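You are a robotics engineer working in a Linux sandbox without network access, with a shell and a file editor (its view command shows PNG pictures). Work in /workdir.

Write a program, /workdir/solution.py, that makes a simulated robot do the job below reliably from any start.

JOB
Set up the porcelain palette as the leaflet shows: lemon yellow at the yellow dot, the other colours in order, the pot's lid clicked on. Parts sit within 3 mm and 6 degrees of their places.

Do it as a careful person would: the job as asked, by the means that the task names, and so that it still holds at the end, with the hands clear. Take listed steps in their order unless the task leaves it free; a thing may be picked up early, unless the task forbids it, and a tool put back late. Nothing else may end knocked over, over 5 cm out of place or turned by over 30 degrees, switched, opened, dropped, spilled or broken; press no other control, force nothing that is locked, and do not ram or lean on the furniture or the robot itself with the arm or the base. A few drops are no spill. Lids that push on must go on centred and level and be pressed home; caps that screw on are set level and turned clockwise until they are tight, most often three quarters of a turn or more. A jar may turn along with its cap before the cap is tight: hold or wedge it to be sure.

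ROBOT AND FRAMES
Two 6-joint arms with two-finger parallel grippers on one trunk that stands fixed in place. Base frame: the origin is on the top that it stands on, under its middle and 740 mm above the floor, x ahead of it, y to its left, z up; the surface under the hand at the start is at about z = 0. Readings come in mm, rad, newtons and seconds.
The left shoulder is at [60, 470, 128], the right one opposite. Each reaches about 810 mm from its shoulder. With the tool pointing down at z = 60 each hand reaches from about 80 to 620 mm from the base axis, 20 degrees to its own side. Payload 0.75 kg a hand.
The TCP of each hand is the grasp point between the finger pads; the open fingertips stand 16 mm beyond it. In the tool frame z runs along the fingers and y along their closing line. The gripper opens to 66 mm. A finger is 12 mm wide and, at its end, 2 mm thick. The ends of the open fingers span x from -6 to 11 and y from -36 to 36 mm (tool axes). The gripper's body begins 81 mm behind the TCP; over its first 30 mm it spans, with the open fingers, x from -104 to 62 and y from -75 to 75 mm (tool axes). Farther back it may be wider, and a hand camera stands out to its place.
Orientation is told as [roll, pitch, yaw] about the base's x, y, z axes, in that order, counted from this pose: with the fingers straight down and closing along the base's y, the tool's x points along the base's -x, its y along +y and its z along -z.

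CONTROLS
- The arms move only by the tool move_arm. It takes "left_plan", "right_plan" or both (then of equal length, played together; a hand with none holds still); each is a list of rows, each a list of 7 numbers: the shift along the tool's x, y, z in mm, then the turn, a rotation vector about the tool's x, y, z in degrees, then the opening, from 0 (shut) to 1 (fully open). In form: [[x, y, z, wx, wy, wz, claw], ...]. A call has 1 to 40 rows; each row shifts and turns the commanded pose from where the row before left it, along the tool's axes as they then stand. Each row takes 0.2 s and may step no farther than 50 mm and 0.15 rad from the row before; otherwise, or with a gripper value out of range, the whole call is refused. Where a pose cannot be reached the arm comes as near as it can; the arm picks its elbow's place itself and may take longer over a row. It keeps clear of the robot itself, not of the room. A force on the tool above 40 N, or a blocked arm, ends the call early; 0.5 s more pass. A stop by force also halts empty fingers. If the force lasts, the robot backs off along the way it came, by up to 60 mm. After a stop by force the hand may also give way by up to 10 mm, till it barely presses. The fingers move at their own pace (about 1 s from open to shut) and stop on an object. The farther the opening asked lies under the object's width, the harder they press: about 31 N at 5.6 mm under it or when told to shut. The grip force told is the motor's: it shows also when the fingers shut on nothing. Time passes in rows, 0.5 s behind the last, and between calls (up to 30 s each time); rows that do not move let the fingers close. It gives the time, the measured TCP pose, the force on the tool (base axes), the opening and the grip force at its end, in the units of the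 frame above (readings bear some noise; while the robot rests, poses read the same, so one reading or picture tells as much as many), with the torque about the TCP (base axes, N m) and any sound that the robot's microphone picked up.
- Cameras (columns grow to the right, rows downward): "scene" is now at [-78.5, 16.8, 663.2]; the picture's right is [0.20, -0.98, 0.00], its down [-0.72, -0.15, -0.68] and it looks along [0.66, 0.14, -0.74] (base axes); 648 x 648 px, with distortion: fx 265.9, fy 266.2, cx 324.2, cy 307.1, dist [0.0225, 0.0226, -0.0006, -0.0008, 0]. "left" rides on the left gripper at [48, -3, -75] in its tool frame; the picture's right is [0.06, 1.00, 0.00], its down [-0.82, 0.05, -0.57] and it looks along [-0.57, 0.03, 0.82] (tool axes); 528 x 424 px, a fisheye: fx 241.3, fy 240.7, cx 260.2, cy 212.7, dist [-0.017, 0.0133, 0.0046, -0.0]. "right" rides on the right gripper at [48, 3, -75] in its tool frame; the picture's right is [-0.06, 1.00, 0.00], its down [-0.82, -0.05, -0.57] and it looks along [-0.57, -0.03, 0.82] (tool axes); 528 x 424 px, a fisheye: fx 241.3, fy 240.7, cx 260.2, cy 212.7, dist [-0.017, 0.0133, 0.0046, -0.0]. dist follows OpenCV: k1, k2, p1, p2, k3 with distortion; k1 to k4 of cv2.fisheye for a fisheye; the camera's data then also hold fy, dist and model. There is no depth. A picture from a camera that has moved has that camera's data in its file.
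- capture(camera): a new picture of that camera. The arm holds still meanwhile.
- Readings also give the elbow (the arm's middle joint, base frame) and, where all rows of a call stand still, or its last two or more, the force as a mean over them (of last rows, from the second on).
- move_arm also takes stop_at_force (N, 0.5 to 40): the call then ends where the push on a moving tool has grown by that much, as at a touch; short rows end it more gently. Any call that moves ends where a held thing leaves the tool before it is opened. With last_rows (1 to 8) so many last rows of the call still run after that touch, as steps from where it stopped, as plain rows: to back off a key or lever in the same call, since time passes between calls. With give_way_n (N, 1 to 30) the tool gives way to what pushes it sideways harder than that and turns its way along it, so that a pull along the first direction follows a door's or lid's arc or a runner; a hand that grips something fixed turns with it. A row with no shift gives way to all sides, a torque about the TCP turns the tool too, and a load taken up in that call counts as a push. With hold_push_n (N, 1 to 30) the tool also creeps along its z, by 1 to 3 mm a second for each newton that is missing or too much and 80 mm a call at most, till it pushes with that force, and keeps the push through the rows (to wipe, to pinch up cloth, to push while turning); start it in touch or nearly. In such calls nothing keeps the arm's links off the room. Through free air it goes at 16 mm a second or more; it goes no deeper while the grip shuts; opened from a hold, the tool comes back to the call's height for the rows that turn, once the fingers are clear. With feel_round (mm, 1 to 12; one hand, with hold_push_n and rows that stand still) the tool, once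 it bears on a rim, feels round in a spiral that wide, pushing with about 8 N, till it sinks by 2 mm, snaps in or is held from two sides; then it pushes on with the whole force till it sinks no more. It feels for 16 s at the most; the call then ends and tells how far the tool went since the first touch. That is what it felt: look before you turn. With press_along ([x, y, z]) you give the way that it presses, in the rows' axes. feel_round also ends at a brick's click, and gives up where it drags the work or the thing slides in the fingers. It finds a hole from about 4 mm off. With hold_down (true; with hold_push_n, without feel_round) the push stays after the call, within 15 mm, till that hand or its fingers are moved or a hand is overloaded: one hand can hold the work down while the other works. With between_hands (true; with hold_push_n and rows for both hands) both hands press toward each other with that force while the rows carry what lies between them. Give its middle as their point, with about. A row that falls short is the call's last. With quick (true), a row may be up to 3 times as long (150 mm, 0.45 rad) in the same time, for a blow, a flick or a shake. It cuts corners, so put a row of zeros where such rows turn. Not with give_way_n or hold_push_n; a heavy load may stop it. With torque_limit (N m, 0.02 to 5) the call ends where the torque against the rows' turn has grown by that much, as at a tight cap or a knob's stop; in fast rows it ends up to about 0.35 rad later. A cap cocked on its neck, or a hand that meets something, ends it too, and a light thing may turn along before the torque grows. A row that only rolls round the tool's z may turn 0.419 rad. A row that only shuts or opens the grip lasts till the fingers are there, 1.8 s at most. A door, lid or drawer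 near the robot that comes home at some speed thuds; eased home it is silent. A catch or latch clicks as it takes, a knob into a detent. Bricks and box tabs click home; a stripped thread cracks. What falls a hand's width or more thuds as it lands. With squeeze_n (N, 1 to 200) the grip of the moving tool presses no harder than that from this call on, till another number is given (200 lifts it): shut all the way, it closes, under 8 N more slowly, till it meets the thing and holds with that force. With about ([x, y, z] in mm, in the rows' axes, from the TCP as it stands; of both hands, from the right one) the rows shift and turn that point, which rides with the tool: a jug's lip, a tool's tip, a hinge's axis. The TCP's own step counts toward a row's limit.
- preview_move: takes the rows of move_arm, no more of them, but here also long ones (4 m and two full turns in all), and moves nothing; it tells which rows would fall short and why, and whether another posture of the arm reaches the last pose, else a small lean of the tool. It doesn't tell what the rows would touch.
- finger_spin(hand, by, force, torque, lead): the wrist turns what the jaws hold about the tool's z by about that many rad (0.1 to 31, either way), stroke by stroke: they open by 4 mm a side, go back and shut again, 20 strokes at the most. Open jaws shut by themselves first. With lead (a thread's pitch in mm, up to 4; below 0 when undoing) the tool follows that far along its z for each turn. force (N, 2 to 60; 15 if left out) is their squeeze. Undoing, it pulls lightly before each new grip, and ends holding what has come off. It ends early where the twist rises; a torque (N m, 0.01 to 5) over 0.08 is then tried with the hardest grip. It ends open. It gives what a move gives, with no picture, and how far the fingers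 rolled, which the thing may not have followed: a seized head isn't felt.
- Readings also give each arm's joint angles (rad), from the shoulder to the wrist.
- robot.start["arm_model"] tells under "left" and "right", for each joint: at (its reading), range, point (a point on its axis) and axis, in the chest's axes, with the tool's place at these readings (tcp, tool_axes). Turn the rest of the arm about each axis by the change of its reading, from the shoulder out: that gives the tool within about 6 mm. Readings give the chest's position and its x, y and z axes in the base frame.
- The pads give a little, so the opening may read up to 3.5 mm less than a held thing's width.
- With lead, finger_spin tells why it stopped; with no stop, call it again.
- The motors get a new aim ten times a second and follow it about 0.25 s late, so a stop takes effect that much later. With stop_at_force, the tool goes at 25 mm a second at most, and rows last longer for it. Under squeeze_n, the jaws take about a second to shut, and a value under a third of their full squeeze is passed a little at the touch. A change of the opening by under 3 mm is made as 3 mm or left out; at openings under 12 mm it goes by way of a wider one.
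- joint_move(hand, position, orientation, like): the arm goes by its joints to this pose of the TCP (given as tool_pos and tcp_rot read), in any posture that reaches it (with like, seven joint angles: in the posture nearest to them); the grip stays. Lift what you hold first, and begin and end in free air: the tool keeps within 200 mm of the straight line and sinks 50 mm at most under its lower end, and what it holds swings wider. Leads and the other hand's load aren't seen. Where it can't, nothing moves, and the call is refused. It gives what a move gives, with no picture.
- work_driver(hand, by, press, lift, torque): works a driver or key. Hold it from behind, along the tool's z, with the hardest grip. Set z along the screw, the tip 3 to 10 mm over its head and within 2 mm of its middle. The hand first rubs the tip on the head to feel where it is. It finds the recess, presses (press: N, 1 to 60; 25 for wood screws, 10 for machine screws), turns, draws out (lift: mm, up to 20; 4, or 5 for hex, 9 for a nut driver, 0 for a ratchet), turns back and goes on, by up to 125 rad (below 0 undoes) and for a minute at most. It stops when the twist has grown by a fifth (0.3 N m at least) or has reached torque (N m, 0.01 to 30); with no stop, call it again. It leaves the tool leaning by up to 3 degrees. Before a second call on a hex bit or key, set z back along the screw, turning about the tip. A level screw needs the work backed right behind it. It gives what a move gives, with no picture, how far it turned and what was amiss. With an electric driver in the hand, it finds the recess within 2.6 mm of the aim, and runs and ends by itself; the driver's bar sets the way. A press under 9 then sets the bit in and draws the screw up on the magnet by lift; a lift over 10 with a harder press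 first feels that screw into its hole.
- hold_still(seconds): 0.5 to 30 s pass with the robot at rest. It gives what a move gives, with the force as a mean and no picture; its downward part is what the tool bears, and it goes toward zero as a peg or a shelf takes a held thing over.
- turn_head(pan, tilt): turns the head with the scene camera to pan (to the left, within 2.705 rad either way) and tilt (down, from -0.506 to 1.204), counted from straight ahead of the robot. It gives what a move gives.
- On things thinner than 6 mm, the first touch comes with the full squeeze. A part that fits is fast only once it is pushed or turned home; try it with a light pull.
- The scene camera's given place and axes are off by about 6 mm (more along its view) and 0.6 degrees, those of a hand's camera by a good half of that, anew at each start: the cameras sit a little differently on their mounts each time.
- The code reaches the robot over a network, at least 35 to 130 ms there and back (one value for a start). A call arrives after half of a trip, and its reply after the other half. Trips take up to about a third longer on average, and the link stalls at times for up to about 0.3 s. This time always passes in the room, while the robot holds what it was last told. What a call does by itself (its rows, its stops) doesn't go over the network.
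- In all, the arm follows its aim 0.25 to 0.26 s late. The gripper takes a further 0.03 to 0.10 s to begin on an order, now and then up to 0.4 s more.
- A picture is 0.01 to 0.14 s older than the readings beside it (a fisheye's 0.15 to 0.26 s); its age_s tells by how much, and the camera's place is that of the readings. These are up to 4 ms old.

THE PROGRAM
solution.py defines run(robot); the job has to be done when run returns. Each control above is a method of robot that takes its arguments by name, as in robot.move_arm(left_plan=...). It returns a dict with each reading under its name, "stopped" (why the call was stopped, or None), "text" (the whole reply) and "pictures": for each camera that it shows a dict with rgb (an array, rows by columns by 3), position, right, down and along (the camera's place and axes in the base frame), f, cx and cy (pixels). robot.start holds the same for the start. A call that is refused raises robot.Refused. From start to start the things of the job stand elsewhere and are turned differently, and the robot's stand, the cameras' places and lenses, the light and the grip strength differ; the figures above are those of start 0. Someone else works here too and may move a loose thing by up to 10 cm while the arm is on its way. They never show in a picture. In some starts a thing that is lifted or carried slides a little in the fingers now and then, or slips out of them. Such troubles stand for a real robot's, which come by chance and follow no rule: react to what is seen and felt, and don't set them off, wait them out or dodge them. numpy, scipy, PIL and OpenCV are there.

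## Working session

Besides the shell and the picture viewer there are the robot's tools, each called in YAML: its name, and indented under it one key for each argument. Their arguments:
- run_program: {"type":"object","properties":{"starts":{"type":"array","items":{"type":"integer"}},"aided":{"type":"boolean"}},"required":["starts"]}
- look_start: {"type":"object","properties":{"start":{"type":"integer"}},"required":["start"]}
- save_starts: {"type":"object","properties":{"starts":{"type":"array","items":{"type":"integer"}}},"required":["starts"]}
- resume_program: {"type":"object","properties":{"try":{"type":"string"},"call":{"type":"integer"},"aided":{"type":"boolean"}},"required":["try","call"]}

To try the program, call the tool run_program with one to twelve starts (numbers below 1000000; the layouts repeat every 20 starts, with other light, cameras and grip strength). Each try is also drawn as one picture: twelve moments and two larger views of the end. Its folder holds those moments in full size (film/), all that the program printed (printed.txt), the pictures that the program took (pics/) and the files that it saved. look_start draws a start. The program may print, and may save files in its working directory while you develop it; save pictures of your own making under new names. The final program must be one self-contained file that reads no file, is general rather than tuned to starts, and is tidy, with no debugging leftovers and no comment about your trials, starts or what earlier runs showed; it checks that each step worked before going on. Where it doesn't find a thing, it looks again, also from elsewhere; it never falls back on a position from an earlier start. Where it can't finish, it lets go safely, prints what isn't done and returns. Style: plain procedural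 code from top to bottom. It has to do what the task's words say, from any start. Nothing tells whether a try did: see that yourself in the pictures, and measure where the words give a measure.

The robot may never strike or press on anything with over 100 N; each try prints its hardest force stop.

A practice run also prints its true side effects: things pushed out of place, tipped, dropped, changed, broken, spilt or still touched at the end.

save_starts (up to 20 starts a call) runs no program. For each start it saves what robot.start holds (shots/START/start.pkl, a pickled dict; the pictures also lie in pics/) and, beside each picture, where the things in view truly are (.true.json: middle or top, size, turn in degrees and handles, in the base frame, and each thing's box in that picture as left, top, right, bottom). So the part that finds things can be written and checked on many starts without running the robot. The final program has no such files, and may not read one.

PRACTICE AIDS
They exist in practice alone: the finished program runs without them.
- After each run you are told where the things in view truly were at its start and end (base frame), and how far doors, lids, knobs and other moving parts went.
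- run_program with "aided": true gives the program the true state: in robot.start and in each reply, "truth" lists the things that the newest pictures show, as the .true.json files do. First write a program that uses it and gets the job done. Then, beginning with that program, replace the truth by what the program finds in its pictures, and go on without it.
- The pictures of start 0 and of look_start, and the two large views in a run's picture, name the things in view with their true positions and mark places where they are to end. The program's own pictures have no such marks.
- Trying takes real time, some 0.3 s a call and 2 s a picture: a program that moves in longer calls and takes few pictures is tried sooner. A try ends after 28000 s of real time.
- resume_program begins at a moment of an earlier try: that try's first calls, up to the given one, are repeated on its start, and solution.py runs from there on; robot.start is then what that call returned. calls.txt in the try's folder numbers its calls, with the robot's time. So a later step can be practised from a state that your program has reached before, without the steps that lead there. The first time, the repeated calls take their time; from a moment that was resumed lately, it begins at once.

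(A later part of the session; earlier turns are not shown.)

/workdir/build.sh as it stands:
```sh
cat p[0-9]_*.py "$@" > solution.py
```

```bash
cd /workdir && cat p3_find.py p4_motion.py
```

```text
# ---------------------------------------------------------------- finding things

GRAIN = 2.0


def grid_of(left, right, near, far, z):
    """Points of a level plane, GRAIN apart, with x along the columns and y along the rows."""
    xs, ys = np.meshgrid(np.arange(near, far + 0.1, GRAIN), np.arange(right, left + 0.1, GRAIN))
    return np.dstack([xs, ys, np.full(xs.shape, float(z))])


def colours_at(view, points):
    """The colours that a view shows at an (n, m, 3) array of points, and where it shows any."""
    pixels = project(view, carry(inv(view["pose"]), points))
    return pixels_at(view["rgb"], pixels), is_free(view, pixels)


def likeness(image, shown, stencil, mask):
    """Normalised correlation of the shown parts of an image with a stencil, less where much is hidden."""
    def spread(values, kernel):
        return cv2.filter2D((values * shown).astype(np.float32), -1, (kernel / mask.sum()).astype(np.float32),
                            borderType=cv2.BORDER_CONSTANT)

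    stencil = (stencil - stencil[mask].mean()) / stencil[mask].std() * mask
    share = np.maximum(spread(1, mask), 0.01)
    mean = spread(image, mask) / share
    variance = np.maximum(spread(image ** 2, mask) / share - mean ** 2, 0)
    return (spread(image, stencil) - mean * spread(1, stencil)) / np.sqrt((variance + 25) * np.maximum(share, 0.75))


def sharpened(image):
    return image - cv2.GaussianBlur(image, (0, 0), 5 / GRAIN)


def shape_scores(view, kind, area, floor):
    """For each point of an area: how much it looks like a kind of part, at which yaw, and its colour.

    From near by a part is known by its rim; from the head a round one shows as a blob.
    """
    by_rim = kind == "well" or (view["model"] == "fisheye" and kind != "lid")
    rgb, shown = colours_at(view, grid_of(*area, floor + HEIGHT[kind] * (1.0 if by_rim else 0.5)))
    patch = grid_of(42, -42, -42, 42, 0)
    yaws = np.arange(0, 360, 12 if kind == "well" else 360)
    gaps = [outside(kind, carry(flat(0, 0, 0, -yaw), patch)) for yaw in yaws]
    image = channel_of(kind, rgb)
    if by_rim:
        image = sharpened(np.log(np.maximum(image, 0) + 30) * 150)
        scores = [likeness(image, shown, sharpened(np.exp(-((gap + 0.5) / 2.8) ** 2)), abs(gap + 3) < 9) / 0.65
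                  for gap in gaps]
    else:
        scores = [likeness(image, shown, np.clip(-gaps[0] / 4, -1, 1), gaps[0] < 12) / 0.88]
    sample = abs(gaps[0] + 3) < 2.5 if by_rim and kind != "well" else abs(patch).max(2) < 9
    sums = cv2.filter2D(np.dstack([rgb, np.ones_like(image)]) * shown[..., None], -1, np.float32(sample))
    return np.max(scores, 0), yaws[np.argmax(scores, 0)], sums[..., :3] / np.maximum(sums[..., 3:], 1) / view["white"]


def colour_miss(seen, colour):
    """How far colours are from a paint's, which may lie in the shade."""
    colour = np.array(colour)
    light = np.clip(seen @ colour / (colour @ colour), 0.55, 1.3)
    return norm(seen / light[..., None] - colour, axis=-1) + 0.15 * abs(1 - light)


def find_parts(view, parts, area, floor, expected, taken):
    """The poses of those of the parts that a view shows in an area, by name; expected places are favoured."""
    places, found = grid_of(*area, 0)[..., :2], {}
    vacant = np.ones(places.shape[:2], bool)
    for pose in taken:
        vacant &= (norm(places - pose[:2, 3], axis=2) > 26) | (floor > pose[2, 3] + 15)
    for kind in ("well", "lid", "pot", "cup"):
        sought = [part for part in parts if part["kind"] == kind]
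        if not sought:
            continue
        shape, yaws, colours = shape_scores(view, kind, area, floor)
        merits = {part["name"]: shape - 1.5 * colour_miss(colours, part["colour"]) for part in sought}
        for name in set(merits) & set(expected):
            merits[name] += 0.1 - np.minimum(norm(places - expected[name][:2, 3], axis=2) / 400, 0.25)
        while merits:
            name = max(merits, key=lambda name: (merits[name] * vacant).max())
            merit = merits.pop(name) * vacant
            at = np.unravel_index(merit.argmax(), merit.shape)
            if merit[at] < LEAST_MERIT[kind]:
                break
            found[name] = flat(*places[at], floor, yaws[at])
            MERIT[name] = merit[at]
            vacant &= norm(places - places[at], axis=2) > 33
    return found


MERIT = {}
LEAST_MERIT = dict(well=0.4, lid=0.62, pot=0.4, cup=0.55)


def scatter(span, yaws=(0,), heights=(0,)):
    """Small level shifts and turns to try round a guess."""
    steps = np.linspace(-span, span, 2 * int(span / 1.5) + 1)
    return [flat(x, y, z, yaw) for x in steps for y in steps for z in heights for yaw in yaws]


def locate(view, channel, model, guess, trials, spread, coarse=False):
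    """Fit a model at a guessed pose (base frame) and at the best of some trials round it.

    Gives its pose, the number of its edge samples that are found and their share of those in view.
    """
    guesses = [inv(view["pose"]) @ guess]
    edges = model(inv(guesses[0])[:3, 3])
    edges = edges[is_free(view, project(view, carry(guesses[0], edges[:, :3])))]
    if len(trials) and len(edges):
        guesses += best_guesses(view, channel, edges[::1 + len(edges) // 250], guesses[0] @ trials,
                                *((2.5, 8) if coarse else (1.5, 5)))
    fits = [fit_edges(view, channel, model, pose, spread, (14, 10) * coarse + (7, 5, 4, 3, 2, 2)) for pose in guesses]
    pose, hits, shown = max(fits, key=lambda fit: fit[1])
    return view["pose"] @ pose, hits, hits / shown


def locate_part(view, kind, guess, trials, spread, seated=False):
    spread = spread if kind == "well" else [*spread[:5], 0.01]
    channel = channel_of(kind, view["rgb"])
    return locate(view, channel, lambda eye: part_edges(kind, eye, seated), guess, trials, spread)


def refit_aslant(view, kind, fit):
    """A middling fit may be caught at a wrong lean: try leans that look alike, and take one that is clearly better."""
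    if not 0.3 < fit[2] < 0.94:
        return fit
    top = fit[0] @ shift(z=HEIGHT[kind])
    guesses = [shift(*depth * (top - view["pose"])[:3, 3]) @ top @ twist([0, 0, 0, *lean * unit(angle + 10 * lean), 0])
               for depth in (-0.03, 0.03) for lean in (6, 15) for angle in range(0, 360, 60)]
    fits = [locate_part(view, kind, guess @ shift(z=-HEIGHT[kind]), [], [5, 5, 8, 8, 8, 8]) for guess in guesses]
    best = max(fits, key=lambda other: other[2] * (other[1] > fit[1]))
    return best if best[1] > fit[1] and best[2] > fit[2] + 0.055 else fit


def locate_palette(view, placed, guess, pivot, trials, spread, coarse=False):
    """Fit the palette; trials and spread count about a pivot, which is a pose in its frame."""
    def model(eye):
        return move_edges(inv(pivot), palette_edges(placed, carry(pivot, eye)))

    pose, hits, share = locate(view, view["rgb"].min(2), model, guess @ pivot, trials, spread, coarse)
    return pose @ inv(pivot), hits, share


def find_palette(view, placed):
    """The palette's pose with its yellow dot toward -x, or None."""
    grid, patch = grid_of(450, -450, 60, 640, FLOOR), grid_of(150, -150, -150, 150, 0)
    rgb, shown = colours_at(view, grid)
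    yaws, scores = np.arange(-45, 45, 6), []
    for yaw in yaws:
        local = abs(carry(flat(0, 0, 0, -yaw), patch)[..., :2])
        gap = local.max(2) - HALF_PLATE
        rings = np.exp(-((norm(local - CORNER, axis=2) - 24) / 4) ** 2)
        scores.append(likeness(rgb.min(2), shown, np.clip(-gap / 4, -1, 1) - 2 * rings,
                               (gap < 14) & (norm(local, axis=2) > 112)))
    turn, *at = np.unravel_index(np.argmax(scores), np.shape(scores))
    guess = flat(*grid[tuple(at)][:2], 0, yaws[turn])
    pose, hits, share = locate_palette(view, placed, guess, shift(), scatter(6, (-3, 0, 3)), [3, 3, 2, 0.3, 0.3, 3])
    turned = [pose @ flat(0, 0, 0, yaw) for yaw in range(0, 360, 90)]
    dots = [colours_at(view, carry(pose, grid_of(6, -6, -124, -110, FLOOR)))[0] / view["white"] for pose in turned]
    yellow = [(dot[..., :2].min(2) - dot[..., 2]).max() for dot in dots]
    MERIT['pal'] = (np.max(scores), hits, share, np.round(yellow, 2))
    pose = turned[np.argmax(yellow)]
    if share < 0.4 or max(yellow) < 0.15:
        return None
    return flat(*pose[:2, 3], 0, yaw_of(pose))


# ---------------------------------------------------------------- arms

JOINTS = [0, 1, 3, 4, 5, 6]
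FULL_OPENING = 66.0
SAFE_HEIGHT = 90.0
STIFFNESS = np.array([70.0, 280.0, 200.0, 100.0, 150.0, 25.0]) * 1000
DROOP = np.array([0, 41, 28, 37, 23, 0]) * 1e-6
DITHER = np.array([0.006, 0.020, 0.012, 0.005, 0.007, 0.008])


def make_arm(robot, name):
    model = robot.start["arm_model"][name]
    chest = np.array(robot.start["chest position"])
    axes = np.array(model["axis"])[JOINTS]
    arm = dict(robot=robot, name=name, at=np.array(model["at"])[JOINTS], range=np.array(model["range"])[JOINTS],
               axis=axes / norm(axes, axis=1)[:, None], point=np.array(model["point"])[JOINTS] + chest,
               home=frame(Rotation.from_matrix(np.transpose(model["tool_axes"])).as_matrix(), model["tcp"] + chest),
               sag=np.zeros(6), opening=FULL_OPENING, offsets=[], parked=False, part=None, snapped=False)
    take_readings(arm, robot.start)
    arm.update(aim=arm["read"], mount=inv(arm["read"]) @ camera_pose(robot.start["pictures"][name]))
    return arm


def forward(arm, joints):
    """The tool's pose and its Jacobian at these joint angles."""
    pose, axes, points = np.eye(4), [], []
    for axis, point, angle in zip(arm["axis"], arm["point"], joints - arm["at"]):
        axes.append(pose[:3, :3] @ axis)
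        points.append(carry(pose, point))
        rotation = cv2.Rodrigues(axis * angle)[0]
        pose = pose @ frame(rotation, point - rotation @ point)
    pose = pose @ arm["home"]
    return pose, np.vstack([np.cross(axes, pose[:3, 3] - np.array(points)).T, np.transpose(axes)])


def solve(arm, goal, joints):
    """Joint angles for a tool pose, sought from a posture near by."""
    for _ in range(40):
        pose, jacobian = forward(arm, joints)
        turn = Rotation.from_matrix(goal[:3, :3] @ pose[:3, :3].T).as_rotvec()
        step = np.linalg.lstsq(jacobian, np.r_[goal[:3, 3] - pose[:3, 3], turn], rcond=None)[0]
        joints = joints + step * min(1.0, 0.3 / (abs(step).max() + 1e-12))
        if abs(step).max() < 1e-5:
            break
    return joints


def posture(arm, goal):
    """Joint angles for a tool pose in the usual posture: elbow up, wrist unflipped."""
    wrist = carry(goal, np.array([0, 0, -200.0])) - arm["point"][1]
    heading = np.degrees(np.arctan2(wrist[1], wrist[0]))
    roll = np.radians(wrap(yaw_of(goal @ DOWN) - heading))
    side = arm["axis"][0][2]
    return solve(arm, goal, np.array([side * np.radians(heading), 0.3, 1.4, 0.0, 1.5, -side * roll]))


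def take_readings(arm, reply):
    name = arm["name"]
    turn = Rotation.from_euler("xyz", reply[name + "_tcp_rot"]).as_matrix()
    arm["read"] = frame(turn, reply[name + "_tool_pos"]) @ DOWN
    arm["joints"] = solve(arm, arm["read"], np.array(reply[name + "_joint angles"])[JOINTS])
    arm["width"] = reply[name + "_grip_width"]
    arm["snapped"] = arm["snapped"] or "heard: snap" in reply["text"]
    arm["reply"] = reply
    if arm["part"]:
        carried = arm["read"] @ arm["held"]
        arm["part"]["pose"] = flat(*carried[:2, 3], TRAY, yaw_of(carried))


def rows_to(start, poses, claw):
    """Rows through poses and the pose they end at; they are rounded as the robot rounds them, so nothing adds up."""
    rows = []
    for pose in poses:
        step = np.round(untwist(inv(start) @ pose), 1)
        rows.append([*map(float, step), claw])
        start = start @ twist(step)
    return rows, start


def play(arm, poses, rest=0):
    """Send the commanded tool through these poses; a move that is cut short raises RuntimeError."""
    steps, claw = [arm["aim"]], arm["opening"] / FULL_OPENING
    for pose in poses:
        last, step = steps[-1], untwist(inv(steps[-1]) @ pose)
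        count = int(max(1, np.ceil(max(norm(step[:3]) / 45, norm(step[3:]) / 8))))
        steps += [last @ twist(step * k / count) for k in range(1, count + 1)]
    rows, arm["aim"] = rows_to(steps[0], steps[1:], claw)
    rows += [[0.0] * 6 + [claw]] * rest
    arm["parked"] = False
    for first in range(0, len(rows), 40):
        reply = arm["robot"].move_arm(**{arm["name"] + "_plan": rows[first:first + 40]})
        take_readings(arm, reply)
        if reply["stopped"] or "out of reach" in reply["text"]:
            arm["aim"] = arm["read"]
            raise RuntimeError(reply["stopped"] or "out of reach")
    return reply


def sagged(arm, joints):
    """The pose to command so that the arm, which droops with its levers, comes to rest at these joint angles."""
    return forward(arm, joints + DROOP * forward(arm, joints)[1][2] + arm["sag"])[0]


def raised(pose, height):
    return shift(z=max(0.0, height - pose[2, 3])) @ pose


def route(arm, goals, stride=30.0, swing=8.0, least_height=None):
    """Commanded poses along straight lines through the goals, the wrist turning the way its range allows."""
    poses, first = [], arm["joints"]
    for goal in goals:
        last = posture(arm, goal)
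        turned = [forward(arm, first + (last - first) * k)[0] for k in np.linspace(0, 1, 5)]
        start, end = turned[0][:3, 3], turned[-1][:3, 3]
        turn = sum(norm(untwist(inv(a) @ b)[3:]) for a, b in zip(turned, turned[1:]))
        count = int(max(1, np.ceil(max(norm(end - start) / stride, turn / (0.95 * swing)))))
        for k in np.arange(1, count + 1) / count:
            joints, place = first + (last - first) * k, shift(*start + (end - start) * k)
            place = raised(place, least_height(place)) if least_height else place
            poses.append(shift(*(place - forward(arm, joints)[0])[:3, 3]) @ sagged(arm, joints))
        first = last
    return poses


def way_to(arm, goal):
    """For the empty hand: up to a safe height, across, and down to a goal."""
    return route(arm, [raised(arm["read"], SAFE_HEIGHT), raised(goal, SAFE_HEIGHT), goal])


def can_reach(arm, goal):
    """Whether the robot's own preview lets the tool come down to a goal, and somewhat nearer to its shoulder."""
    inward = (arm["point"][1] - goal[:3, 3]) * (1, 1, 0)
    poses = route(arm, [raised(goal, 170), shift(*inward * 8 / norm(inward) - (0, 0, 5)) @ goal], 1000, 100)
    reply = arm["robot"].preview_move(**{arm["name"] + "_plan": rows_to(arm["aim"], poses, 1.0)[0]})
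    return "short" not in reply["text"]


def shake(arm, joints, count=10, size=1.0):
    """A dying wobble of all joints, which leaves them in the middle of their friction."""
    return [sagged(arm, joints + DITHER * size * (-1) ** (k // 2) * (1 - k / count)) for k in range(count)] + [
        sagged(arm, joints)]


def pressing(arm, goal, force):
    """Joint angles that make the soft arm, held up at a goal, push straight down with a force."""
    joints = solve(arm, goal, arm["joints"])
    return joints - forward(arm, joints)[1][2] * force / STIFFNESS


def circling(arm, goal, force, radius):
    """One lap round a goal and back to it, pushing down and wobbling all the way."""
    laps = [shift(*radius * min(1.0, k / 2, (16 - k) / 2) * unit(30 * k)) @ goal for k in range(1, 17)]
    return [sagged(arm, pressing(arm, pose, force) + 0.6 * DITHER * (-1) ** (k // 2)) for k, pose in enumerate(laps)]


def settle(arm, goal, within, tries, lead=(), size=1.0):
    """Bring the read pose to a goal in free air, learning how far the joints sag; gives the miss."""
    joints = posture(arm, goal)
    for _ in range(tries):
        play(arm, list(lead) + shake(arm, joints, size=size), rest=1)
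        lead = ()
        miss = arm["read"][:3, 3] - goal[:3, 3]
        gain = 0.8 if norm(miss) > 2 else 0.45
        arm["sag"] = np.clip(arm["sag"] + gain * np.clip(joints - arm["joints"], -0.03, 0.03), -0.08, 0.08)
        note("settle", miss, arm["sag"] * 1e3, joints)
        if norm(miss * (1, 1, 0.4)) < within:
            break
    return miss


def park(arm, yaw=0):
    """Wait high up beside the work; the last move, by the joints, makes the commanded pose known again."""
    if arm["parked"]:
        return
    goal = flat(330, arm["point"][1][1], 260, yaw) @ DOWN
    play(arm, route(arm, [raised(arm["read"], 110), goal], 44)[:-1])
    take_readings(arm, arm["robot"].joint_move(
        hand=arm["name"], position=goal[:3, 3].tolist(), orientation=[0, 0, np.radians(yaw)],
        like=np.insert(posture(arm, goal), 2, 0).tolist()))
    arm["aim"], arm["parked"] = goal, not yaw


def set_opening(arm, opening, rest=4):
    arm["opening"] = float(np.clip(opening, 0, FULL_OPENING))
    return play(arm, [], rest=rest)


def hand_view(arm):
    """A picture from the hand, placed by the readings, with the fingers masked."""
    view = make_view(arm["robot"].capture(camera=arm["name"])["pictures"][arm["name"]])
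    return without_fingers(dict(view, pose=arm["read"] @ arm["mount"]), arm["mount"], arm["width"])


def find_mount(arm):
    """Where the hand's camera really sits, from how the open fingers look, and how well they fit."""
    play(arm, [], rest=2)
    view = make_view(arm["robot"].capture(camera=arm["name"])["pictures"][arm["name"]])
    channel = np.minimum(view["rgb"].max(2), 110)
    edges, nominal = finger_edges(arm["width"]), inv(view["pose"]) @ arm["read"]
    grid = np.arange(-9, 9.1, 1.5)
    guesses = [nominal @ shift(x, y, z) for x in grid for y in grid for z in grid]
    fits = [fit_edges(view, channel, lambda eye: edges, guess, [3, 3, 3, 0.2, 0.2, 0.2], (5, 3, 2))
            for guess in best_guesses(view, channel, edges, guesses, 2.5, 3)]
    pose, hits, shown = max(fits, key=lambda fit: fit[1])
    return inv(pose), hits / shown


def calibrate_mount(job, arm):
    best = 0.4
    for yaw in (0, 50, -50):
        park(arm, yaw)
        mount, share = find_mount(arm)
        note("mount", mount[:3, 3], share)
        if share >= best:
            arm["mount"], best = mount, share
        if best > 0.8:
            break


def offset_near(arm, pose):
    """How this arm's readings were last seen to differ from the survey near a pose."""
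    near = sorted(arm["offsets"][::-1], key=lambda known: apart(known[0], pose) // 40)
    return shift(*near[0][1]) if near else np.eye(4)
```

```bash
cd /workdir && cat p5_plan.py; cat devlog.py devdrop.py
```

```text
# ---------------------------------------------------------------- choosing grips

BLOCKED = 100.0
BODY = np.array([(x, y, -81.0) for x in (-104, -62, -20, 20, 62) for y in (-75, -37, 0, 37, 75)])
FLANKS = np.array([(x, y, -81.0) for x in (-35, 35) for y in (-75, 75)] + [(-20, 0, -200), (20, 0, -200)])
TIP_HEIGHT = dict(well=9.5, cup=9.5, pot=28.0, lid=2.5)
LEEWAY = np.array([shift(*15 * unit(angle)) for angle in range(0, 360, 90)])


def list_grips(kind):
    """Ways to hold a kind of part: the tool's pose in its frame, the width held, a cost, and if it can be seated so."""
    grips = []
    for yaw in range(0, 360, 90 if kind == "well" else 30):
        across = kind == "well" and yaw % 180 == 90
        width = 2 * RADIUS[kind] if kind != "well" else 39.0 if across else 50.0
        for lean in (0, 10, -10, 20, -20, -28):
            pose = flat(0, 0, TIP_HEIGHT[kind] + 4, yaw) @ DOWN @ twist([0, 0, 0, 0, lean, 0]) @ shift(-3, 0, -12.3)
            cost = (lean / 20) ** 2 + 0.5 * across
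            grips.append(dict(name=(yaw, lean), pose=pose, width=width, cost=cost, seats=not across))
    return grips


def finger_room(pose, grip, others):
    """The least gap between the other parts and the closed fingers or the gripper's body, on a part at a pose."""
    fingers = [(x, side * (grip["width"] / 2 + thickness), z) for side in (-1, 1)
               for x, thickness, z in ((-2, 2, 16), (3, 2, 16), (8, 2, 16), (-4, 4, 4), (11, 4, 4),
                                       (-8, 9, -14), (16, 9, -14))]
    tool, room = pose @ grip["pose"], 30.0
    points = np.vstack([carry(tool, np.array(fingers, float)), carry(tool, BODY) - (0, 0, 12)])
    for kind, other in others:
        if apart(other, tool) < 170:
            local = carry(inv(other), points)
            room = min(room, outside(kind, local)[local[:, 2] < HEIGHT[kind] + 2].min(initial=room))
    return room


def ramp(value, start, limit):
    """A cost that grows from a start on and blocks at a limit."""
    share = np.maximum(0.0, (value - start) / (limit - start))
    return np.where(share < 1, 3 * share ** 2, BLOCKED)


def strain(job, arm, tools):
    """How awkward tool poses are: near the end of the reach or the roll, the arm's foot, the leaflet or the mast."""
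    shoulder, body = arm["point"][1], carry_all(tools, BODY)
    wrist = tools[..., :3, 3] - 200 * tools[..., :3, 2] - shoulder
    roll = abs(wrap(yaw_of(tools @ DOWN) - np.degrees(np.arctan2(wrist[..., 1], wrist[..., 0]))))
    outward = tools[..., None, :2, 3] - shoulder[:2]
    inmost = ((carry_all(tools, FLANKS) - shoulder)[..., :2] * outward).sum(-1) / norm(outward, axis=-1)
    return (ramp(norm(wrist + (0, 0, 45), axis=-1), 525, 592) + ramp(roll, 135, 166) + ramp(inmost.min(-1), 132, 108)
            + ramp((body[..., 0] - 0.5 * body[..., 2]).max(-1) - job["leaflet"], -15, 10)
            + ramp(norm(body[..., :2], axis=-1).min(-1), 80, 45) + ramp(body[..., 2].min(-1), 70, 45))


def other_parts(job, part):
    """The kinds and surveyed poses of what the gripper has to keep clear of."""
    return [(other["kind"], job["palette"] @ other["seat"] if other["placed"] else other["pose"])
            for other in job["parts"] if other is not part and (other["placed"] or other["pose"] is not None)]


def spare_places(job, others):
    """Poses on the table in front of the palette, and how near each is to it, to the trays' rims or to other parts."""
    places = np.array([flat(x, y, 0, yaw) for x in range(110, 201, 15) for y in range(-200, 201, 40)
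                       for yaw in range(0, 360, 30)])
    nearness = [ramp(abs((inv(job["palette"]) @ places)[:, :2, 3]).max(1) - HALF_PLATE, 60, 38)]
    nearness += [ramp(abs((places - pose)[:, :2, 3]).max(1), 108, 84) for pose in job["trays"]]
    nearness += [ramp(apart(places, pose), 105, 70) for _, pose in others]
    costs = np.max(nearness, axis=0)
    return places[costs < BLOCKED], costs[costs < BLOCKED]


def plans_to(job, goals, extras, grips, others, final):
    """For each arm and grip, the easiest of some goals, which have extra costs of their own."""
    plans = []
    for arm in job["arms"]:
        for grip in grips:
            costs = extras + grip["cost"] + strain(job, arm, goals @ grip["pose"])
            options = [(costs[k] + ramp(finger_room(goals[k], grip, others), 14, 4), k)
                       for k in np.argsort(costs)[:12] if costs[k] < BLOCKED]
            cost, best = min(options, default=(BLOCKED, 0))
            if cost < BLOCKED:
                plans.append(dict(arm=arm, grip=grip, goal=goals[best], cost=cost, final=final))
    return plans


def list_plans(job, part):
    """Ways to take a part to its seat or, for a new grip, to a spare place from which the rest is easy."""
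    grips, others = list_grips(part["kind"]), other_parts(job, part)
    seats = np.array([job["palette"] @ part["seat"] @ flat(0, 0, 0, yaw)
                      for yaw in range(0, 360, 360 if part["kind"] == "well" else 30)])
    beside = [(kind, pose) for kind, pose in others if (part["kind"], kind) != ("lid", "pot")]
    plans = plans_to(job, seats, 0.0, [grip for grip in grips if grip["seats"]], beside, True)
    places, crowding = spare_places(job, others)
    onward = np.full(len(places), BLOCKED)
    for plan in plans:
        tools = LEEWAY[:, None] @ places @ plan["grip"]["pose"]
        onward = np.minimum(onward, plan["cost"] + strain(job, plan["arm"], tools).mean(0))
    plans += plans_to(job, places, 3.0 + crowding + onward, grips, others, False)
    for plan in plans:
        plan["cost"] += 2 * part["failed"].count((plan["arm"]["name"], plan["grip"]["name"]))
    return plans


def choose_plan(job, plans, part):
    """The cheapest plan whose grip is free and within reach, both on the part and at the goal."""
    others = other_parts(job, part)
    costs = [plan["cost"] + strain(job, plan["arm"], part["pose"] @ plan["grip"]["pose"])
             + ramp(finger_room(part["pose"], plan["grip"], others), 14, 4) for plan in plans]
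    for best in np.argsort(costs):
        plan, arm = plans[best], plans[best]["arm"]
        tools = [offset_near(arm, pose) @ pose @ plan["grip"]["pose"] for pose in (part["pose"], plan["goal"])]
        if costs[best] < 0.8 * BLOCKED and all(can_reach(arm, tool) for tool in tools):
            note("plan", arm["name"], float(costs[best]), plan["final"], plan["grip"]["name"], plan["goal"][:2, 3], yaw_of(plan["goal"]))
            return plan
    raise RuntimeError("no grip is free and within reach")


def foot_height(place, others):
    """How high the foot of what is carried has to be at a place: a little over all that is near."""
    tops = [pose[2, 3] + HEIGHT[kind] + 25 * norm(pose[:2, 2]) - max(0.0, apart(place, pose) - 50 - RADIUS[kind])
            for kind, pose in others]
    return 16 + max([RIB_TOP] + tops)




import pickle as _pickle, time as _time
_LOG=[];_TXT=[];_CALLS=[0]
np.set_printoptions(precision=1,suppress=True,linewidth=200)
def note(*a):
    _TXT.append(' '.join(f'{x:.2f}' if isinstance(x,float) else str(x) for x in a)); _LOG.append(('note',a))
_print=print
def print(*a):
    _print(*a); note('PRINT',*a)
_make_view=make_view
def make_view(p):
    v=_make_view(p); v['id']=len([l for l in _LOG if l[0]=='view']); _LOG.append(('view',{k:x for k,x in p.items() if k!='rgb'})); _TXT.append(f"#view {v['id']} call {_CALLS[0]}"); return v
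_hand_view=hand_view
def hand_view(arm):
    v=_hand_view(arm); _LOG.append(('hand',v['id'],arm['name'],arm['read'],arm['mount'],arm['width'])); return v
_locate_part=locate_part
def locate_part(view,kind,guess,*a,**k):
    r=_locate_part(view,kind,guess,*a,**k); _LOG.append(('part',view['id'],kind,guess,r)); return r
_locate_palette=locate_palette
def locate_palette(view,placed,guess,*a,**k):
    r=_locate_palette(view,placed,guess,*a,**k); _LOG.append(('palette',view['id'],[p['name'] for p in placed],guess,r)); return r
class _Robot:
    def __init__(s,r): s.r=r; s.start=r.start; s.Refused=r.Refused
    def __getattr__(s,n):
        def f(**k):
            _CALLS[0]+=1; r=getattr(s.r,n)(**k)
            if n!='capture' and n!='preview_move':
                extra=[l for l in r['text'].split('\n') if not l.startswith(('time_s','left_','right_','chest','head pan','left joints allow','right joints allow','stops so far'))]
                if extra or r['stopped']: note('TEXT',_CALLS[0],n,r['stopped'],extra)
            return r
        return f
_run=run
def run(robot):
    try: _run(_Robot(robot))
    finally:
        open('notes.txt','w').write('\n'.join(_TXT)+'\n'); _pickle.dump(_LOG,open('log.pkl','wb'))

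_rng=[None];_dropped=set();_settle=settle;_carry_to=carry_to
def _drop(arm,goal,within,tries,lead=(),size=1.0):
    global settle
    settle=_settle
    part=arm['part'];poses=list(lead)+list(lead)[-1:]*3
    steps=[arm['aim']]
    for pose in poses:
        last, step = steps[-1], untwist(inv(steps[-1]) @ pose)
        count = int(max(1, np.ceil(max(norm(step[:3]) / 45, norm(step[3:]) / 8))))
        steps += [last @ twist(step * k / count) for k in range(1, count + 1)]
    r=int(_rng[0].integers(1,len(steps)-3))
    rows,arm['aim']=rows_to(steps[0],steps[1:r+3],0.0)
    for row in rows[r:]: row[6]=1.0
    for first in range(0,len(rows),40): take_readings(arm,arm['robot'].move_arm(**{arm['name']+'_plan':rows[first:first+40]}))
    note('DROP',part['name'],r,len(steps),part['pose'][:2,3],(arm['read']@arm['held'])[2,3])
    arm['part']=None;arm['opening']=FULL_OPENING
    raise RuntimeError('dropped on purpose')
def carry_to(job,arm,place,height):
    global settle
    if _rng[0] is None: _rng[0]=np.random.default_rng(int(abs(job['palette'][0,3]*1000)))
    if arm['part']['name'] not in _dropped and (height>20 or _rng[0].random()<.5):
        _dropped.add(arm['part']['name']);settle=_drop
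    return _carry_to(job,arm,place,height)
```

```bash
cd /workdir && cat p6_job.py
```

```text
# ---------------------------------------------------------------- looking round

WORKSPACE = (680, -680, 60, 520)
FLOORS = (TRAY, RIB_TOP + 2, FLOOR + HEIGHT["well"], FLOOR + HEIGHT["pot"] - 3)
LOOKOUTS = [shift(x, side * y, 170) @ DOWN for side in (-1, 1)
            for x, y in ((380, 450), (380, 250), (380, 60), (220, 60), (220, 200))]


def placed_parts(job):
    return [part for part in job["parts"] if part["placed"]]


def loose_parts(job):
    return [part for part in job["parts"] if not part["placed"]]


def ruled_out(job, part):
    """The places where a part is not to be sought: filled seats, and where it was lately sought in vain."""
    return [job["palette"] @ other["seat"] for other in placed_parts(job)] + part["misses"][-2:]


def share_out_cups(job, found):
    """The cups are all alike: give each free corner the nearest."""
    cups = [part for part in loose_parts(job) if part["kind"] == "cup"]
    if cups and all(cup["name"] in found and not cup["known"] for cup in cups):
        poses = np.array([cup["pose"] for cup in cups])
        gaps = [apart(job["palette"] @ cup["seat"], poses) ** 2 for cup in cups]
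        for cup, nearest in zip(cups, linear_sum_assignment(gaps)[1]):
            cup["pose"] = poses[nearest]


def survey(job, wanted):
    """Find the palette and the parts that are still to be placed, with the head; gives the poses found, by name."""
    robot, loose, found = job["robot"], loose_parts(job), {}
    for head in (None, (0.5, 0.9), (-0.5, 0.9), (0.0, 0.95)):
        if head:
            robot.turn_head(pan=head[0], tilt=head[1])
            robot.hold_still(seconds=0.5)
        view = make_view(robot.capture(camera="scene")["pictures"]["scene"])
        palette = find_palette(view, placed_parts(job))
        if palette is None:
            continue
        job["palette"] = palette
        job["leaflet"] = max(job["leaflet"], palette[0, 3] + HALF_PLATE * abs(palette[0, :2]).sum() + 5)
        expected = {part["name"]: part["pose"] for part in loose if part["pose"] is not None}
        found = find_parts(view, loose, WORKSPACE, TRAY, expected, ruled_out(job, wanted))
        for part in loose:
            if part["name"] in found and not part["known"]:
                part["pose"] = found[part["name"]]
        share_out_cups(job, found)
        job["trays"] = job["trays"] or list(found.values())
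        note("survey", palette[:2, 3], yaw_of(palette), len(found), len(loose), round(MERIT.get(wanted["name"], 0), 2))
        if wanted["known"] or wanted["name"] in found:
            break
    if job["palette"] is None:
        raise RuntimeError("the palette is not found")
    return found


def random_trials(spread):
    return np.array([twist(step) for step in np.random.default_rng(0).normal(0, spread, (4000, 6))])


def confirmed(view, parts, found, rise):
    """Those of the roughly found parts whose edges really show, with their poses."""
    fits = {part["name"]: locate_part(view, part["kind"], shift(z=rise) @ found[part["name"]], scatter(3), [3] * 6)
            for part in parts if part["name"] in found}
    return {name: pose for name, (pose, hits, share) in fits.items() if share > 0.6 and hits > 25}


def sight(view, part, near, poses, taken):
    """Tell a part from its neighbours in a close picture, whatever it stands on; gives the poses seen, by name."""
    kind, expected = part["kind"], poses[part["name"]]
    x, y, z = expected[:3, 3]
    level = (scatter(6, (-4, 0, 4) if kind == "well" else (0,), (-5, 0, 5)), [5, 5, 8, 4, 4, 6])
    aslant = (random_trials([7, 7, 7, 13, 13, 7]), [5, 5, 8, 8, 8, 8])
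    for trials, spread in (level, aslant):
        for floor in [z] + [floor for floor in FLOORS if abs(floor - z) > 7]:
            found = find_parts(view, near, (y + 150, y - 150, x - 150, x + 150), floor, poses, taken)
            note("found", floor, {name: round(float(MERIT[name]), 2) for name in found})
            guesses = [shift(z=floor - z) @ expected]
            if part["name"] in found:
                spot = found[part["name"]]
                guesses.append(spot if kind == "well" else flat(*spot[:3, 3], yaw_of(expected)))
            fits = [locate_part(view, kind, guess, trials, spread) for guess in guesses]
            seen, hits, share = refit_aslant(view, kind, max(fits, key=lambda fit: fit[2] * (fit[1] > 25)))
            note("first", seen[:3, 3], seen[:3, 3] - (x, y, z), seen[:2, 2] * 57, yaw_of(seen), hits, share)
            if share > 0.76 and hits > 25 and all(apart(seen, pose) > 22 or seen[2, 3] > pose[2, 3] + 13 for pose in taken):
                return {**confirmed(view, near, found, seen[2, 3] - floor), part["name"]: seen}
    return {}


def search_by_hand(job, part, claimed):
    """Look for a part with the hands' cameras, first where it last was; claimed are the other parts' places."""
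    last = job["palette"] if part["pose"] is None else part["pose"]
    for lookout in sorted(LOOKOUTS, key=lambda pose: apart(pose, last @ shift(30))):
        arm, other = sorted(job["arms"], key=lambda arm: norm(arm["point"][1] - lookout[:3, 3]))
        park(other)
        play(arm, way_to(arm, lookout), rest=2)
        offset = offset_near(arm, lookout)
        middle = offset @ last if apart(lookout, last) < 130 else shift(lookout[0, 3] - 20, lookout[1, 3], TRAY)
        taken = [offset @ pose for pose in ruled_out(job, part) + claimed]
        seen = sight(hand_view(arm), part, [part], {part["name"]: middle}, taken)
        if seen:
            part["pose"] = inv(offset) @ seen[part["name"]]
            return
    part["misses"] = []
    raise RuntimeError("not found")


# ---------------------------------------------------------------- picking up

def look_at(job, arm, part):
    """Measure a part and its neighbours from above it and enter them in the survey; gives its pose as read."""
    offset = offset_near(arm, part["pose"])
    near = [other for other in loose_parts(job) if other["pose"] is not None and apart(other["pose"], part["pose"]) < 190]
    found = sight(hand_view(arm), part, near, {other["name"]: offset @ other["pose"] for other in near},
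                  [offset @ job["palette"] @ other["seat"] for other in placed_parts(job)])
    if not found:
        part["misses"].append(part["pose"])
        raise RuntimeError("not where it was seen")
    seen = found[part["name"]]
    gap = (seen - part["pose"])[:3, 3]
    if norm(gap) < 35 and abs(gap[2]) < 8:
        arm["offsets"].append((part["pose"], gap))
    offset = offset_near(arm, part["pose"])
    for other in near:
        if other["name"] in found:
            other["pose"] = inv(offset) @ found[other["name"]]
    return seen


def approach(job, part):
    """Hover over a part until the best grip on it lies straight below; gives the plan and the part's pose as read."""
    plans = list_plans(job, part)
    plan = choose_plan(job, plans, part)
    for loyalty in (1, 4, 8, 8):
        arm, plan["cost"] = plan["arm"], plan["cost"] - loyalty
        for other in job["arms"]:
            if other is not arm:
                park(other)
        expected = offset_near(arm, part["pose"]) @ part["pose"]
        play(arm, way_to(arm, shift(z=65) @ expected @ plan["grip"]["pose"]), rest=2)
        seen = look_at(job, arm, part)
        before, plan = plan, choose_plan(job, plans, part)
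        if plan["arm"] is arm and plan["grip"] is before["grip"] and apart(seen, expected) < 25:
            return plan, seen
    raise RuntimeError("no steady view")


def pick_up(job, part):
    """Grip a part, lift it and measure how it is held; gives the plan."""
    plan, pose = approach(job, part)
    arm, grip, kind = plan["arm"], plan["grip"], part["kind"]
    room = finger_room(part["pose"], grip, other_parts(job, part))
    arm["opening"] = min(FULL_OPENING, grip["width"] + (room + 8 * (not grip["seats"]) if room < 20 else 30))
    goal = shift(z=HEIGHT[kind] - TIP_HEIGHT[kind] + 14) @ pose @ grip["pose"]
    part["failed"].append((arm["name"], grip["name"]))
    settle(arm, goal, 2.0, 3, route(arm, [goal], 20))
    view = hand_view(arm)
    pose, hits, share = refit_aslant(view, kind, locate_part(view, kind, pose, scatter(3), [3] * 6))
    note("second", pose[:3, 3], pose[:2, 2] * 57, yaw_of(pose), hits, share, room)
    if share < 0.6 or hits < 20:
        raise RuntimeError("not clearly seen")
    goal = pose @ grip["pose"]
    if norm(settle(arm, goal, 1.5, 3, route(arm, [shift(z=2) @ goal], 10), 0.8)) > 5:
        raise RuntimeError("the fingers do not get round it")
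    set_opening(arm, 0, rest=6)
    note("gripped", arm["width"], arm["reply"][arm["name"] + "_grip_force"])
    if not -5 < arm["width"] - grip["width"] < 3:
        part["misses"].append(part["pose"])
        raise RuntimeError("missed")
    part["failed"].pop()
    gap = (inv(arm["read"]) @ pose - inv(grip["pose"]))[:3, 3]
    arm.update(part=part, grip=grip["pose"], held=shift(gap[0], 0, gap[2]) @ inv(grip["pose"]), source=pose)
    play(arm, route(arm, [shift(z=25) @ goal], 10), rest=2)
    track(arm, hand_view(arm), True)
    return plan


def slides(held, turns):
    """How a held part may have slid down the pads and swung between them."""
    return [inv(held) @ twist([x, 0, 10 + z, 0, turn, 0]) @ shift(z=-10) @ held
            for x in np.arange(-6, 6.1, 1.5) for z in np.arange(-1.5, 11, 1.5) for turn in turns]


def track(arm, view, fresh=False):
    """Check in a picture how the part is held; its known pose stands unless another fits clearly better."""
    kind, pose = arm["part"]["kind"], arm["read"] @ arm["held"]
    if arm["width"] < 25:
        raise RuntimeError("slipped out")
    fits = [locate_part(view, kind, pose, [], [spread] * 6) for spread in (0.02, 2)]
    if fits[0][2] < 0.3 and (fits[1][2] < 0.6 or fits[1][0][2, 3] < pose[2, 3] - 1.5):
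        fits += [locate_part(view, kind, pose, slides(arm["held"], turns), [2, 2, 2, 1, 1, 1])
                 for turns in ([0], [-12, -8, -4, 4, 8, 12])]
    weights = (0.0, 1.0, 0.85, 0.75) if fresh else (1.4, 1.0, 1.0, 0.92)
    seen, hits, share = max(zip(fits, weights), key=lambda pair: pair[0][1] * pair[1])[0]
    note("held", untwist(inv(pose) @ fits[1][0]), [fit[1] for fit in fits], share, arm["width"], *(["SLID", untwist(inv(pose) @ seen)] if seen is not fits[0][0] and (not fresh or seen is not fits[1][0]) else []))
    if share < 0.3:
        raise RuntimeError("not clearly seen in the hand")
    slid = untwist(arm["grip"] @ inv(arm["read"]) @ seen)
    if norm(slid[:3]) > 14 or norm(slid[3:]) > 12:
        raise RuntimeError("has slid too far in the fingers")
    if seen is not fits[0][0]:
        arm["held"] = inv(arm["read"]) @ seen


# ---------------------------------------------------------------- putting down

ENTRY = dict(well=5.2, cup=5.2, pot=5.2, lid=8.0)
WIDE_TRIALS = random_trials([9, 9, 4, 1.5, 1.5, 2.5])


def let_go(arm):
    """Take the load off the hand, open it and raise it."""
    if arm["width"] > 25:
        play(arm, shake(arm, arm["joints"], 4, 0.5))
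        set_opening(arm, FULL_OPENING, rest=5)
    arm["part"], here = None, arm["read"]
    play(arm, route(arm, [shift(z=3) @ here, shift(z=30) @ here], 8), rest=2)
    arm["opening"] = FULL_OPENING


def carry_to(job, arm, place, height):
    """Carry the held part, low over everything on its way, till it hangs at some height over a place."""
    others, goal = other_parts(job, arm["part"]), place @ inv(arm["held"])

    def least_height(tool):
        return foot_height(tool, others) + (offset_near(arm, tool) + goal - place)[2, 3]

    ends = [raised(pose, least_height(pose)) for pose in (arm["read"], shift(z=height) @ goal)]
    settle(arm, ends[1], 5.0, 2, route(arm, ends, 25, least_height=least_height))


def set_down(job, arm, place):
    """Lower the held part at a place, given by this arm's readings, till it bears, and let go."""
    part, goal = arm["part"], place @ inv(arm["held"])
    carry_to(job, arm, place, 15)
    play(arm, route(arm, [shift(z=10) @ goal], 6))
    for depth in range(-1, 30, 4):
        play(arm, shake(arm, posture(arm, shift(z=-depth) @ goal), 8, 0.7), rest=2)
        if depth > 3 and arm["read"][2, 3] - goal[2, 3] + depth > 4:
            break
    pose = upright(inv(offset_near(arm, place)) @ arm["read"] @ arm["held"])
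    let_go(arm)
    part["pose"], part["known"] = pose, True


def free_hands(job):
    """Put back whatever is still held, and park both arms."""
    for arm in job["arms"]:
        if not arm["parked"]:
            play(arm, [], rest=3)
            source = arm.pop("source", None)
            if arm["part"] and arm["width"] > 25 and source is not None:
                set_down(job, arm, source)
            elif arm["opening"] < FULL_OPENING:
                let_go(arm)
            park(arm)


def measure_palette(job, view, palette, part, pose, first=False):
    """The palette's pose in a hand's picture in which a part, at a pose, hides some of it."""
    view, placed, pivot = without_part(view, part["kind"], pose), placed_parts(job), shift(*part["seat"][:3, 3])
    found, hits, share = locate_palette(view, placed, palette, pivot, scatter(3), [2, 2, 2, 1, 1, 1])
    if first or share < 0.7:
        other = locate_palette(view, placed, palette, pivot, WIDE_TRIALS, [5, 5, 5, 3, 3, 3], True)
        if other[1] > hits * (0.97 if first else 1.1):
            found, hits, share = other
    note("palette", untwist(inv(palette @ pivot) @ found @ pivot), hits, share)
    if share < 0.45 or hits < 30:
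        raise RuntimeError("the palette is not clearly seen")
    return found


def look_down(job, arm, palette, first=False):
    """Measure the held part and the palette in one picture; gives the palette's pose."""
    view = hand_view(arm)
    track(arm, view)
    return measure_palette(job, view, palette, arm["part"], arm["read"] @ arm["held"], first)


def line_up(job, arm, palette, place, within):
    """Bring the held part to a place in the palette's frame, by sight; gives the palette's pose."""
    for _ in range(3):
        goal = palette @ place @ inv(arm["held"])
        settle(arm, goal, within, 4, route(arm, [goal], 10), 0.8)
        palette = look_down(job, arm, palette)
        miss = untwist(inv(palette @ place) @ arm["read"] @ arm["held"])
        note("off", miss)
        if norm(miss[:2]) < within + 0.3 and norm(miss[3:]) < 2:
            break
    return palette


def bear_down(arm, goal, force, radius=0.0):
    """Push down at a goal, after a small lap round it if a radius is given."""
    laps = circling(arm, goal, force, radius) if radius else []
    reply = play(arm, laps + shake(arm, pressing(arm, goal, force), 8, 0.7), rest=2)
    note("bear", force, radius, (arm["read"] - goal)[:3, 3], reply[arm["name"] + "_mean force"])
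    return reply


def sink(arm, home, rim):
    """Stir the held part till it drops over its seat's rim and push it down; home is the tool's pose there."""
    def height():
        return (arm["read"] - home)[2, 3]

    for radius in (0, 1.5, 2.5, 3.5):
        bear_down(arm, shift(z=min(height(), rim) - 1) @ home, 4, radius)
        note("height", height())
        if height() < rim - 2:
            break
    for force, radius in ((7, 0), (7, 0), (4, 2), (7, 0)):
        bear_down(arm, frame(home[:3, :3], arm["read"][:3, 3] - (0, 0, np.clip(height(), 0, 1.5))), force, radius)
        note("height", height())
        if height() < 1.3:
            break


def find_seated(job, arm, part, palette, first=False):
    """Measure a part that has been let go in the palette; gives the palette's pose, the part's in it, and if it is home."""
    view, kind = hand_view(arm), part["kind"]
    palette = measure_palette(job, view, palette, part, palette @ part["seat"], first)
    seat = palette @ part["seat"]
    at_home = locate_part(view, kind, seat, scatter(1.5), [0.7, 0.7, 0.4, 0.3, 0.3, 1], True)
    anywhere = locate_part(view, kind, seat, scatter(4.5, heights=(0, 4, 8)), [2] * 6, True)
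    seen, hits, share = max(at_home, anywhere, key=lambda fit: fit[1])
    off = untwist(inv(seat) @ seen)
    note("RESULT", part["name"], off, hits, share, at_home[1] / max(anywhere[1], 1))
    if share < 0.45:
        raise RuntimeError("not clearly seen in its place")
    home = norm(off[:2]) < 2.5 and off[2] < 2.2 and norm(off[3:]) < 4 and (at_home[1] > 0.84 * hits or kind == "lid")
    return palette, inv(palette) @ seen, home


def put_in(job, part, plan):
    """Bring the held part over its seat, work it in, let go and check how it sits."""
    arm, rim = plan["arm"], ENTRY[part["kind"]]
    seat = inv(job["palette"]) @ plan["goal"]
    palette = offset_near(arm, plan["goal"]) @ job["palette"]
    carry_to(job, arm, palette @ seat, 28)
    palette = look_down(job, arm, palette, True)
    arm["offsets"].append((plan["goal"], (palette @ seat - plan["goal"])[:3, 3]))
    palette = line_up(job, arm, palette, shift(z=26) @ seat, 1.8)
    for nudge in ((0, 0), (0, 0), (1, 0), (-1, 0), (0, 1), (0, -1)):
        place = seat @ shift(*nudge)
        palette = line_up(job, arm, palette, shift(z=rim + 4) @ place, 0.7)
        sink(arm, palette @ place @ inv(arm["held"]), rim)
        palette = look_down(job, arm, palette)
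        off = untwist(inv(palette @ seat) @ arm["read"] @ arm["held"])
        note("seated?", off)
        if off[2] + 25 * np.radians(norm(off[3:5])) < 3.2:
            break
        play(arm, route(arm, [shift(z=rim + 4 - off[2]) @ arm["read"]], 3))
    else:
        raise RuntimeError("does not go in")
    let_go(arm)
    part["pose"], part["known"] = plan["goal"], True
    _, pose, part["placed"] = find_seated(job, arm, part, palette)
    if not part["placed"]:
        part["pose"] = upright(job["palette"] @ pose)
        raise RuntimeError("does not sit in its place")


def press_lid(job, lid):
    """Push the lid that lies on the pot down with two fingertips, harder and harder, till it clicks."""
    free_hands(job)
    tips = [flat(0, 0, HEIGHT["lid"], yaw) @ DOWN @ twist([0, 0, 0, 0, lean, 0]) @ shift(-3, 0, -16.3)
            for lean in (0, -10) for yaw in range(-90, 91, 30)]
    seat = job["palette"] @ lid["seat"]
    arm, tip = min(((arm, tip) for arm in job["arms"] for tip in tips),
                   key=lambda pair: strain(job, pair[0], seat @ pair[1]) + tilt_of(pair[1] @ DOWN) / 5)
    palette = offset_near(arm, seat) @ job["palette"]
    hover = shift(z=35) @ palette @ lid["seat"] @ tip
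    settle(arm, hover, 5.0, 2, way_to(arm, hover))
    palette, pose, _ = find_seated(job, arm, lid, palette, True)
    goal = palette @ shift(*pose[:3, 3]) @ tip
    arm["opening"] = 24.0
    settle(arm, shift(z=6) @ goal, 1.0, 4, route(arm, [shift(z=6) @ goal], 8), 0.8)
    for force in (5, 11, 17, 22, 27, 31, 34):
        bear_down(arm, goal, force)
        if arm["snapped"]:
            break
    play(arm, route(arm, [shift(z=35) @ goal], 8))
    set_opening(arm, FULL_OPENING)
    find_seated(job, arm, lid, palette)


# ---------------------------------------------------------------- the job

def move_part(job, part):
    """Take a part to its seat or, if it needs another grip, to the table."""
    free_hands(job)
    found = survey(job, part)
    if not part["known"] and part["name"] not in found:
        search_by_hand(job, part, list(found.values()))
    part["known"] = False
    plan = pick_up(job, part)
    if plan["final"]:
        put_in(job, part, plan)
    else:
        set_down(job, plan["arm"], offset_near(plan["arm"], plan["goal"]) @ plan["goal"])


def lid_clicked(job):
    return any(arm["snapped"] for arm in job["arms"])


def attempt(job, name, step, *arguments):
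    """Run a step and tell whether it went through."""
    try:
        step(job, *arguments)
        return True
    except (RuntimeError, ValueError, cv2.error, job["robot"].Refused) as trouble:
        print(f"{name}: {trouble}")
        return False


def run(robot):
    job = dict(robot=robot, arms=[make_arm(robot, name) for name in ("right", "left")],
               parts=list_parts(), palette=None, trays=[], leaflet=0.0)
    pot, lid = job["parts"][-2:]
    for arm in job["arms"]:
        attempt(job, "hand camera", calibrate_mount, arm)
    for part in job["parts"] * 2:
        if not part["placed"]: note("=====", part["name"])
        for _ in range(8):
            if not part["placed"] and (part is not lid or pot["placed"]):
                attempt(job, part["name"], move_part, part)
    for _ in range(3):
        if lid["placed"] and not lid_clicked(job):
            attempt(job, "lid", press_lid, lid)
    any(attempt(job, "hands", free_hands) for _ in range(3))
    missing = [part["name"] for part in job["parts"] if not part["placed"]] + ["the lid's click"] * (not lid_clicked(job))
    print("Not done: " + ", ".join(missing) if missing else "The palette is set up.")
```

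```bash
cd /workdir && sh build.sh devlog.py && python -c "import ast;ast.parse(open('solution.py').read())"
```

```text
(no output)
```

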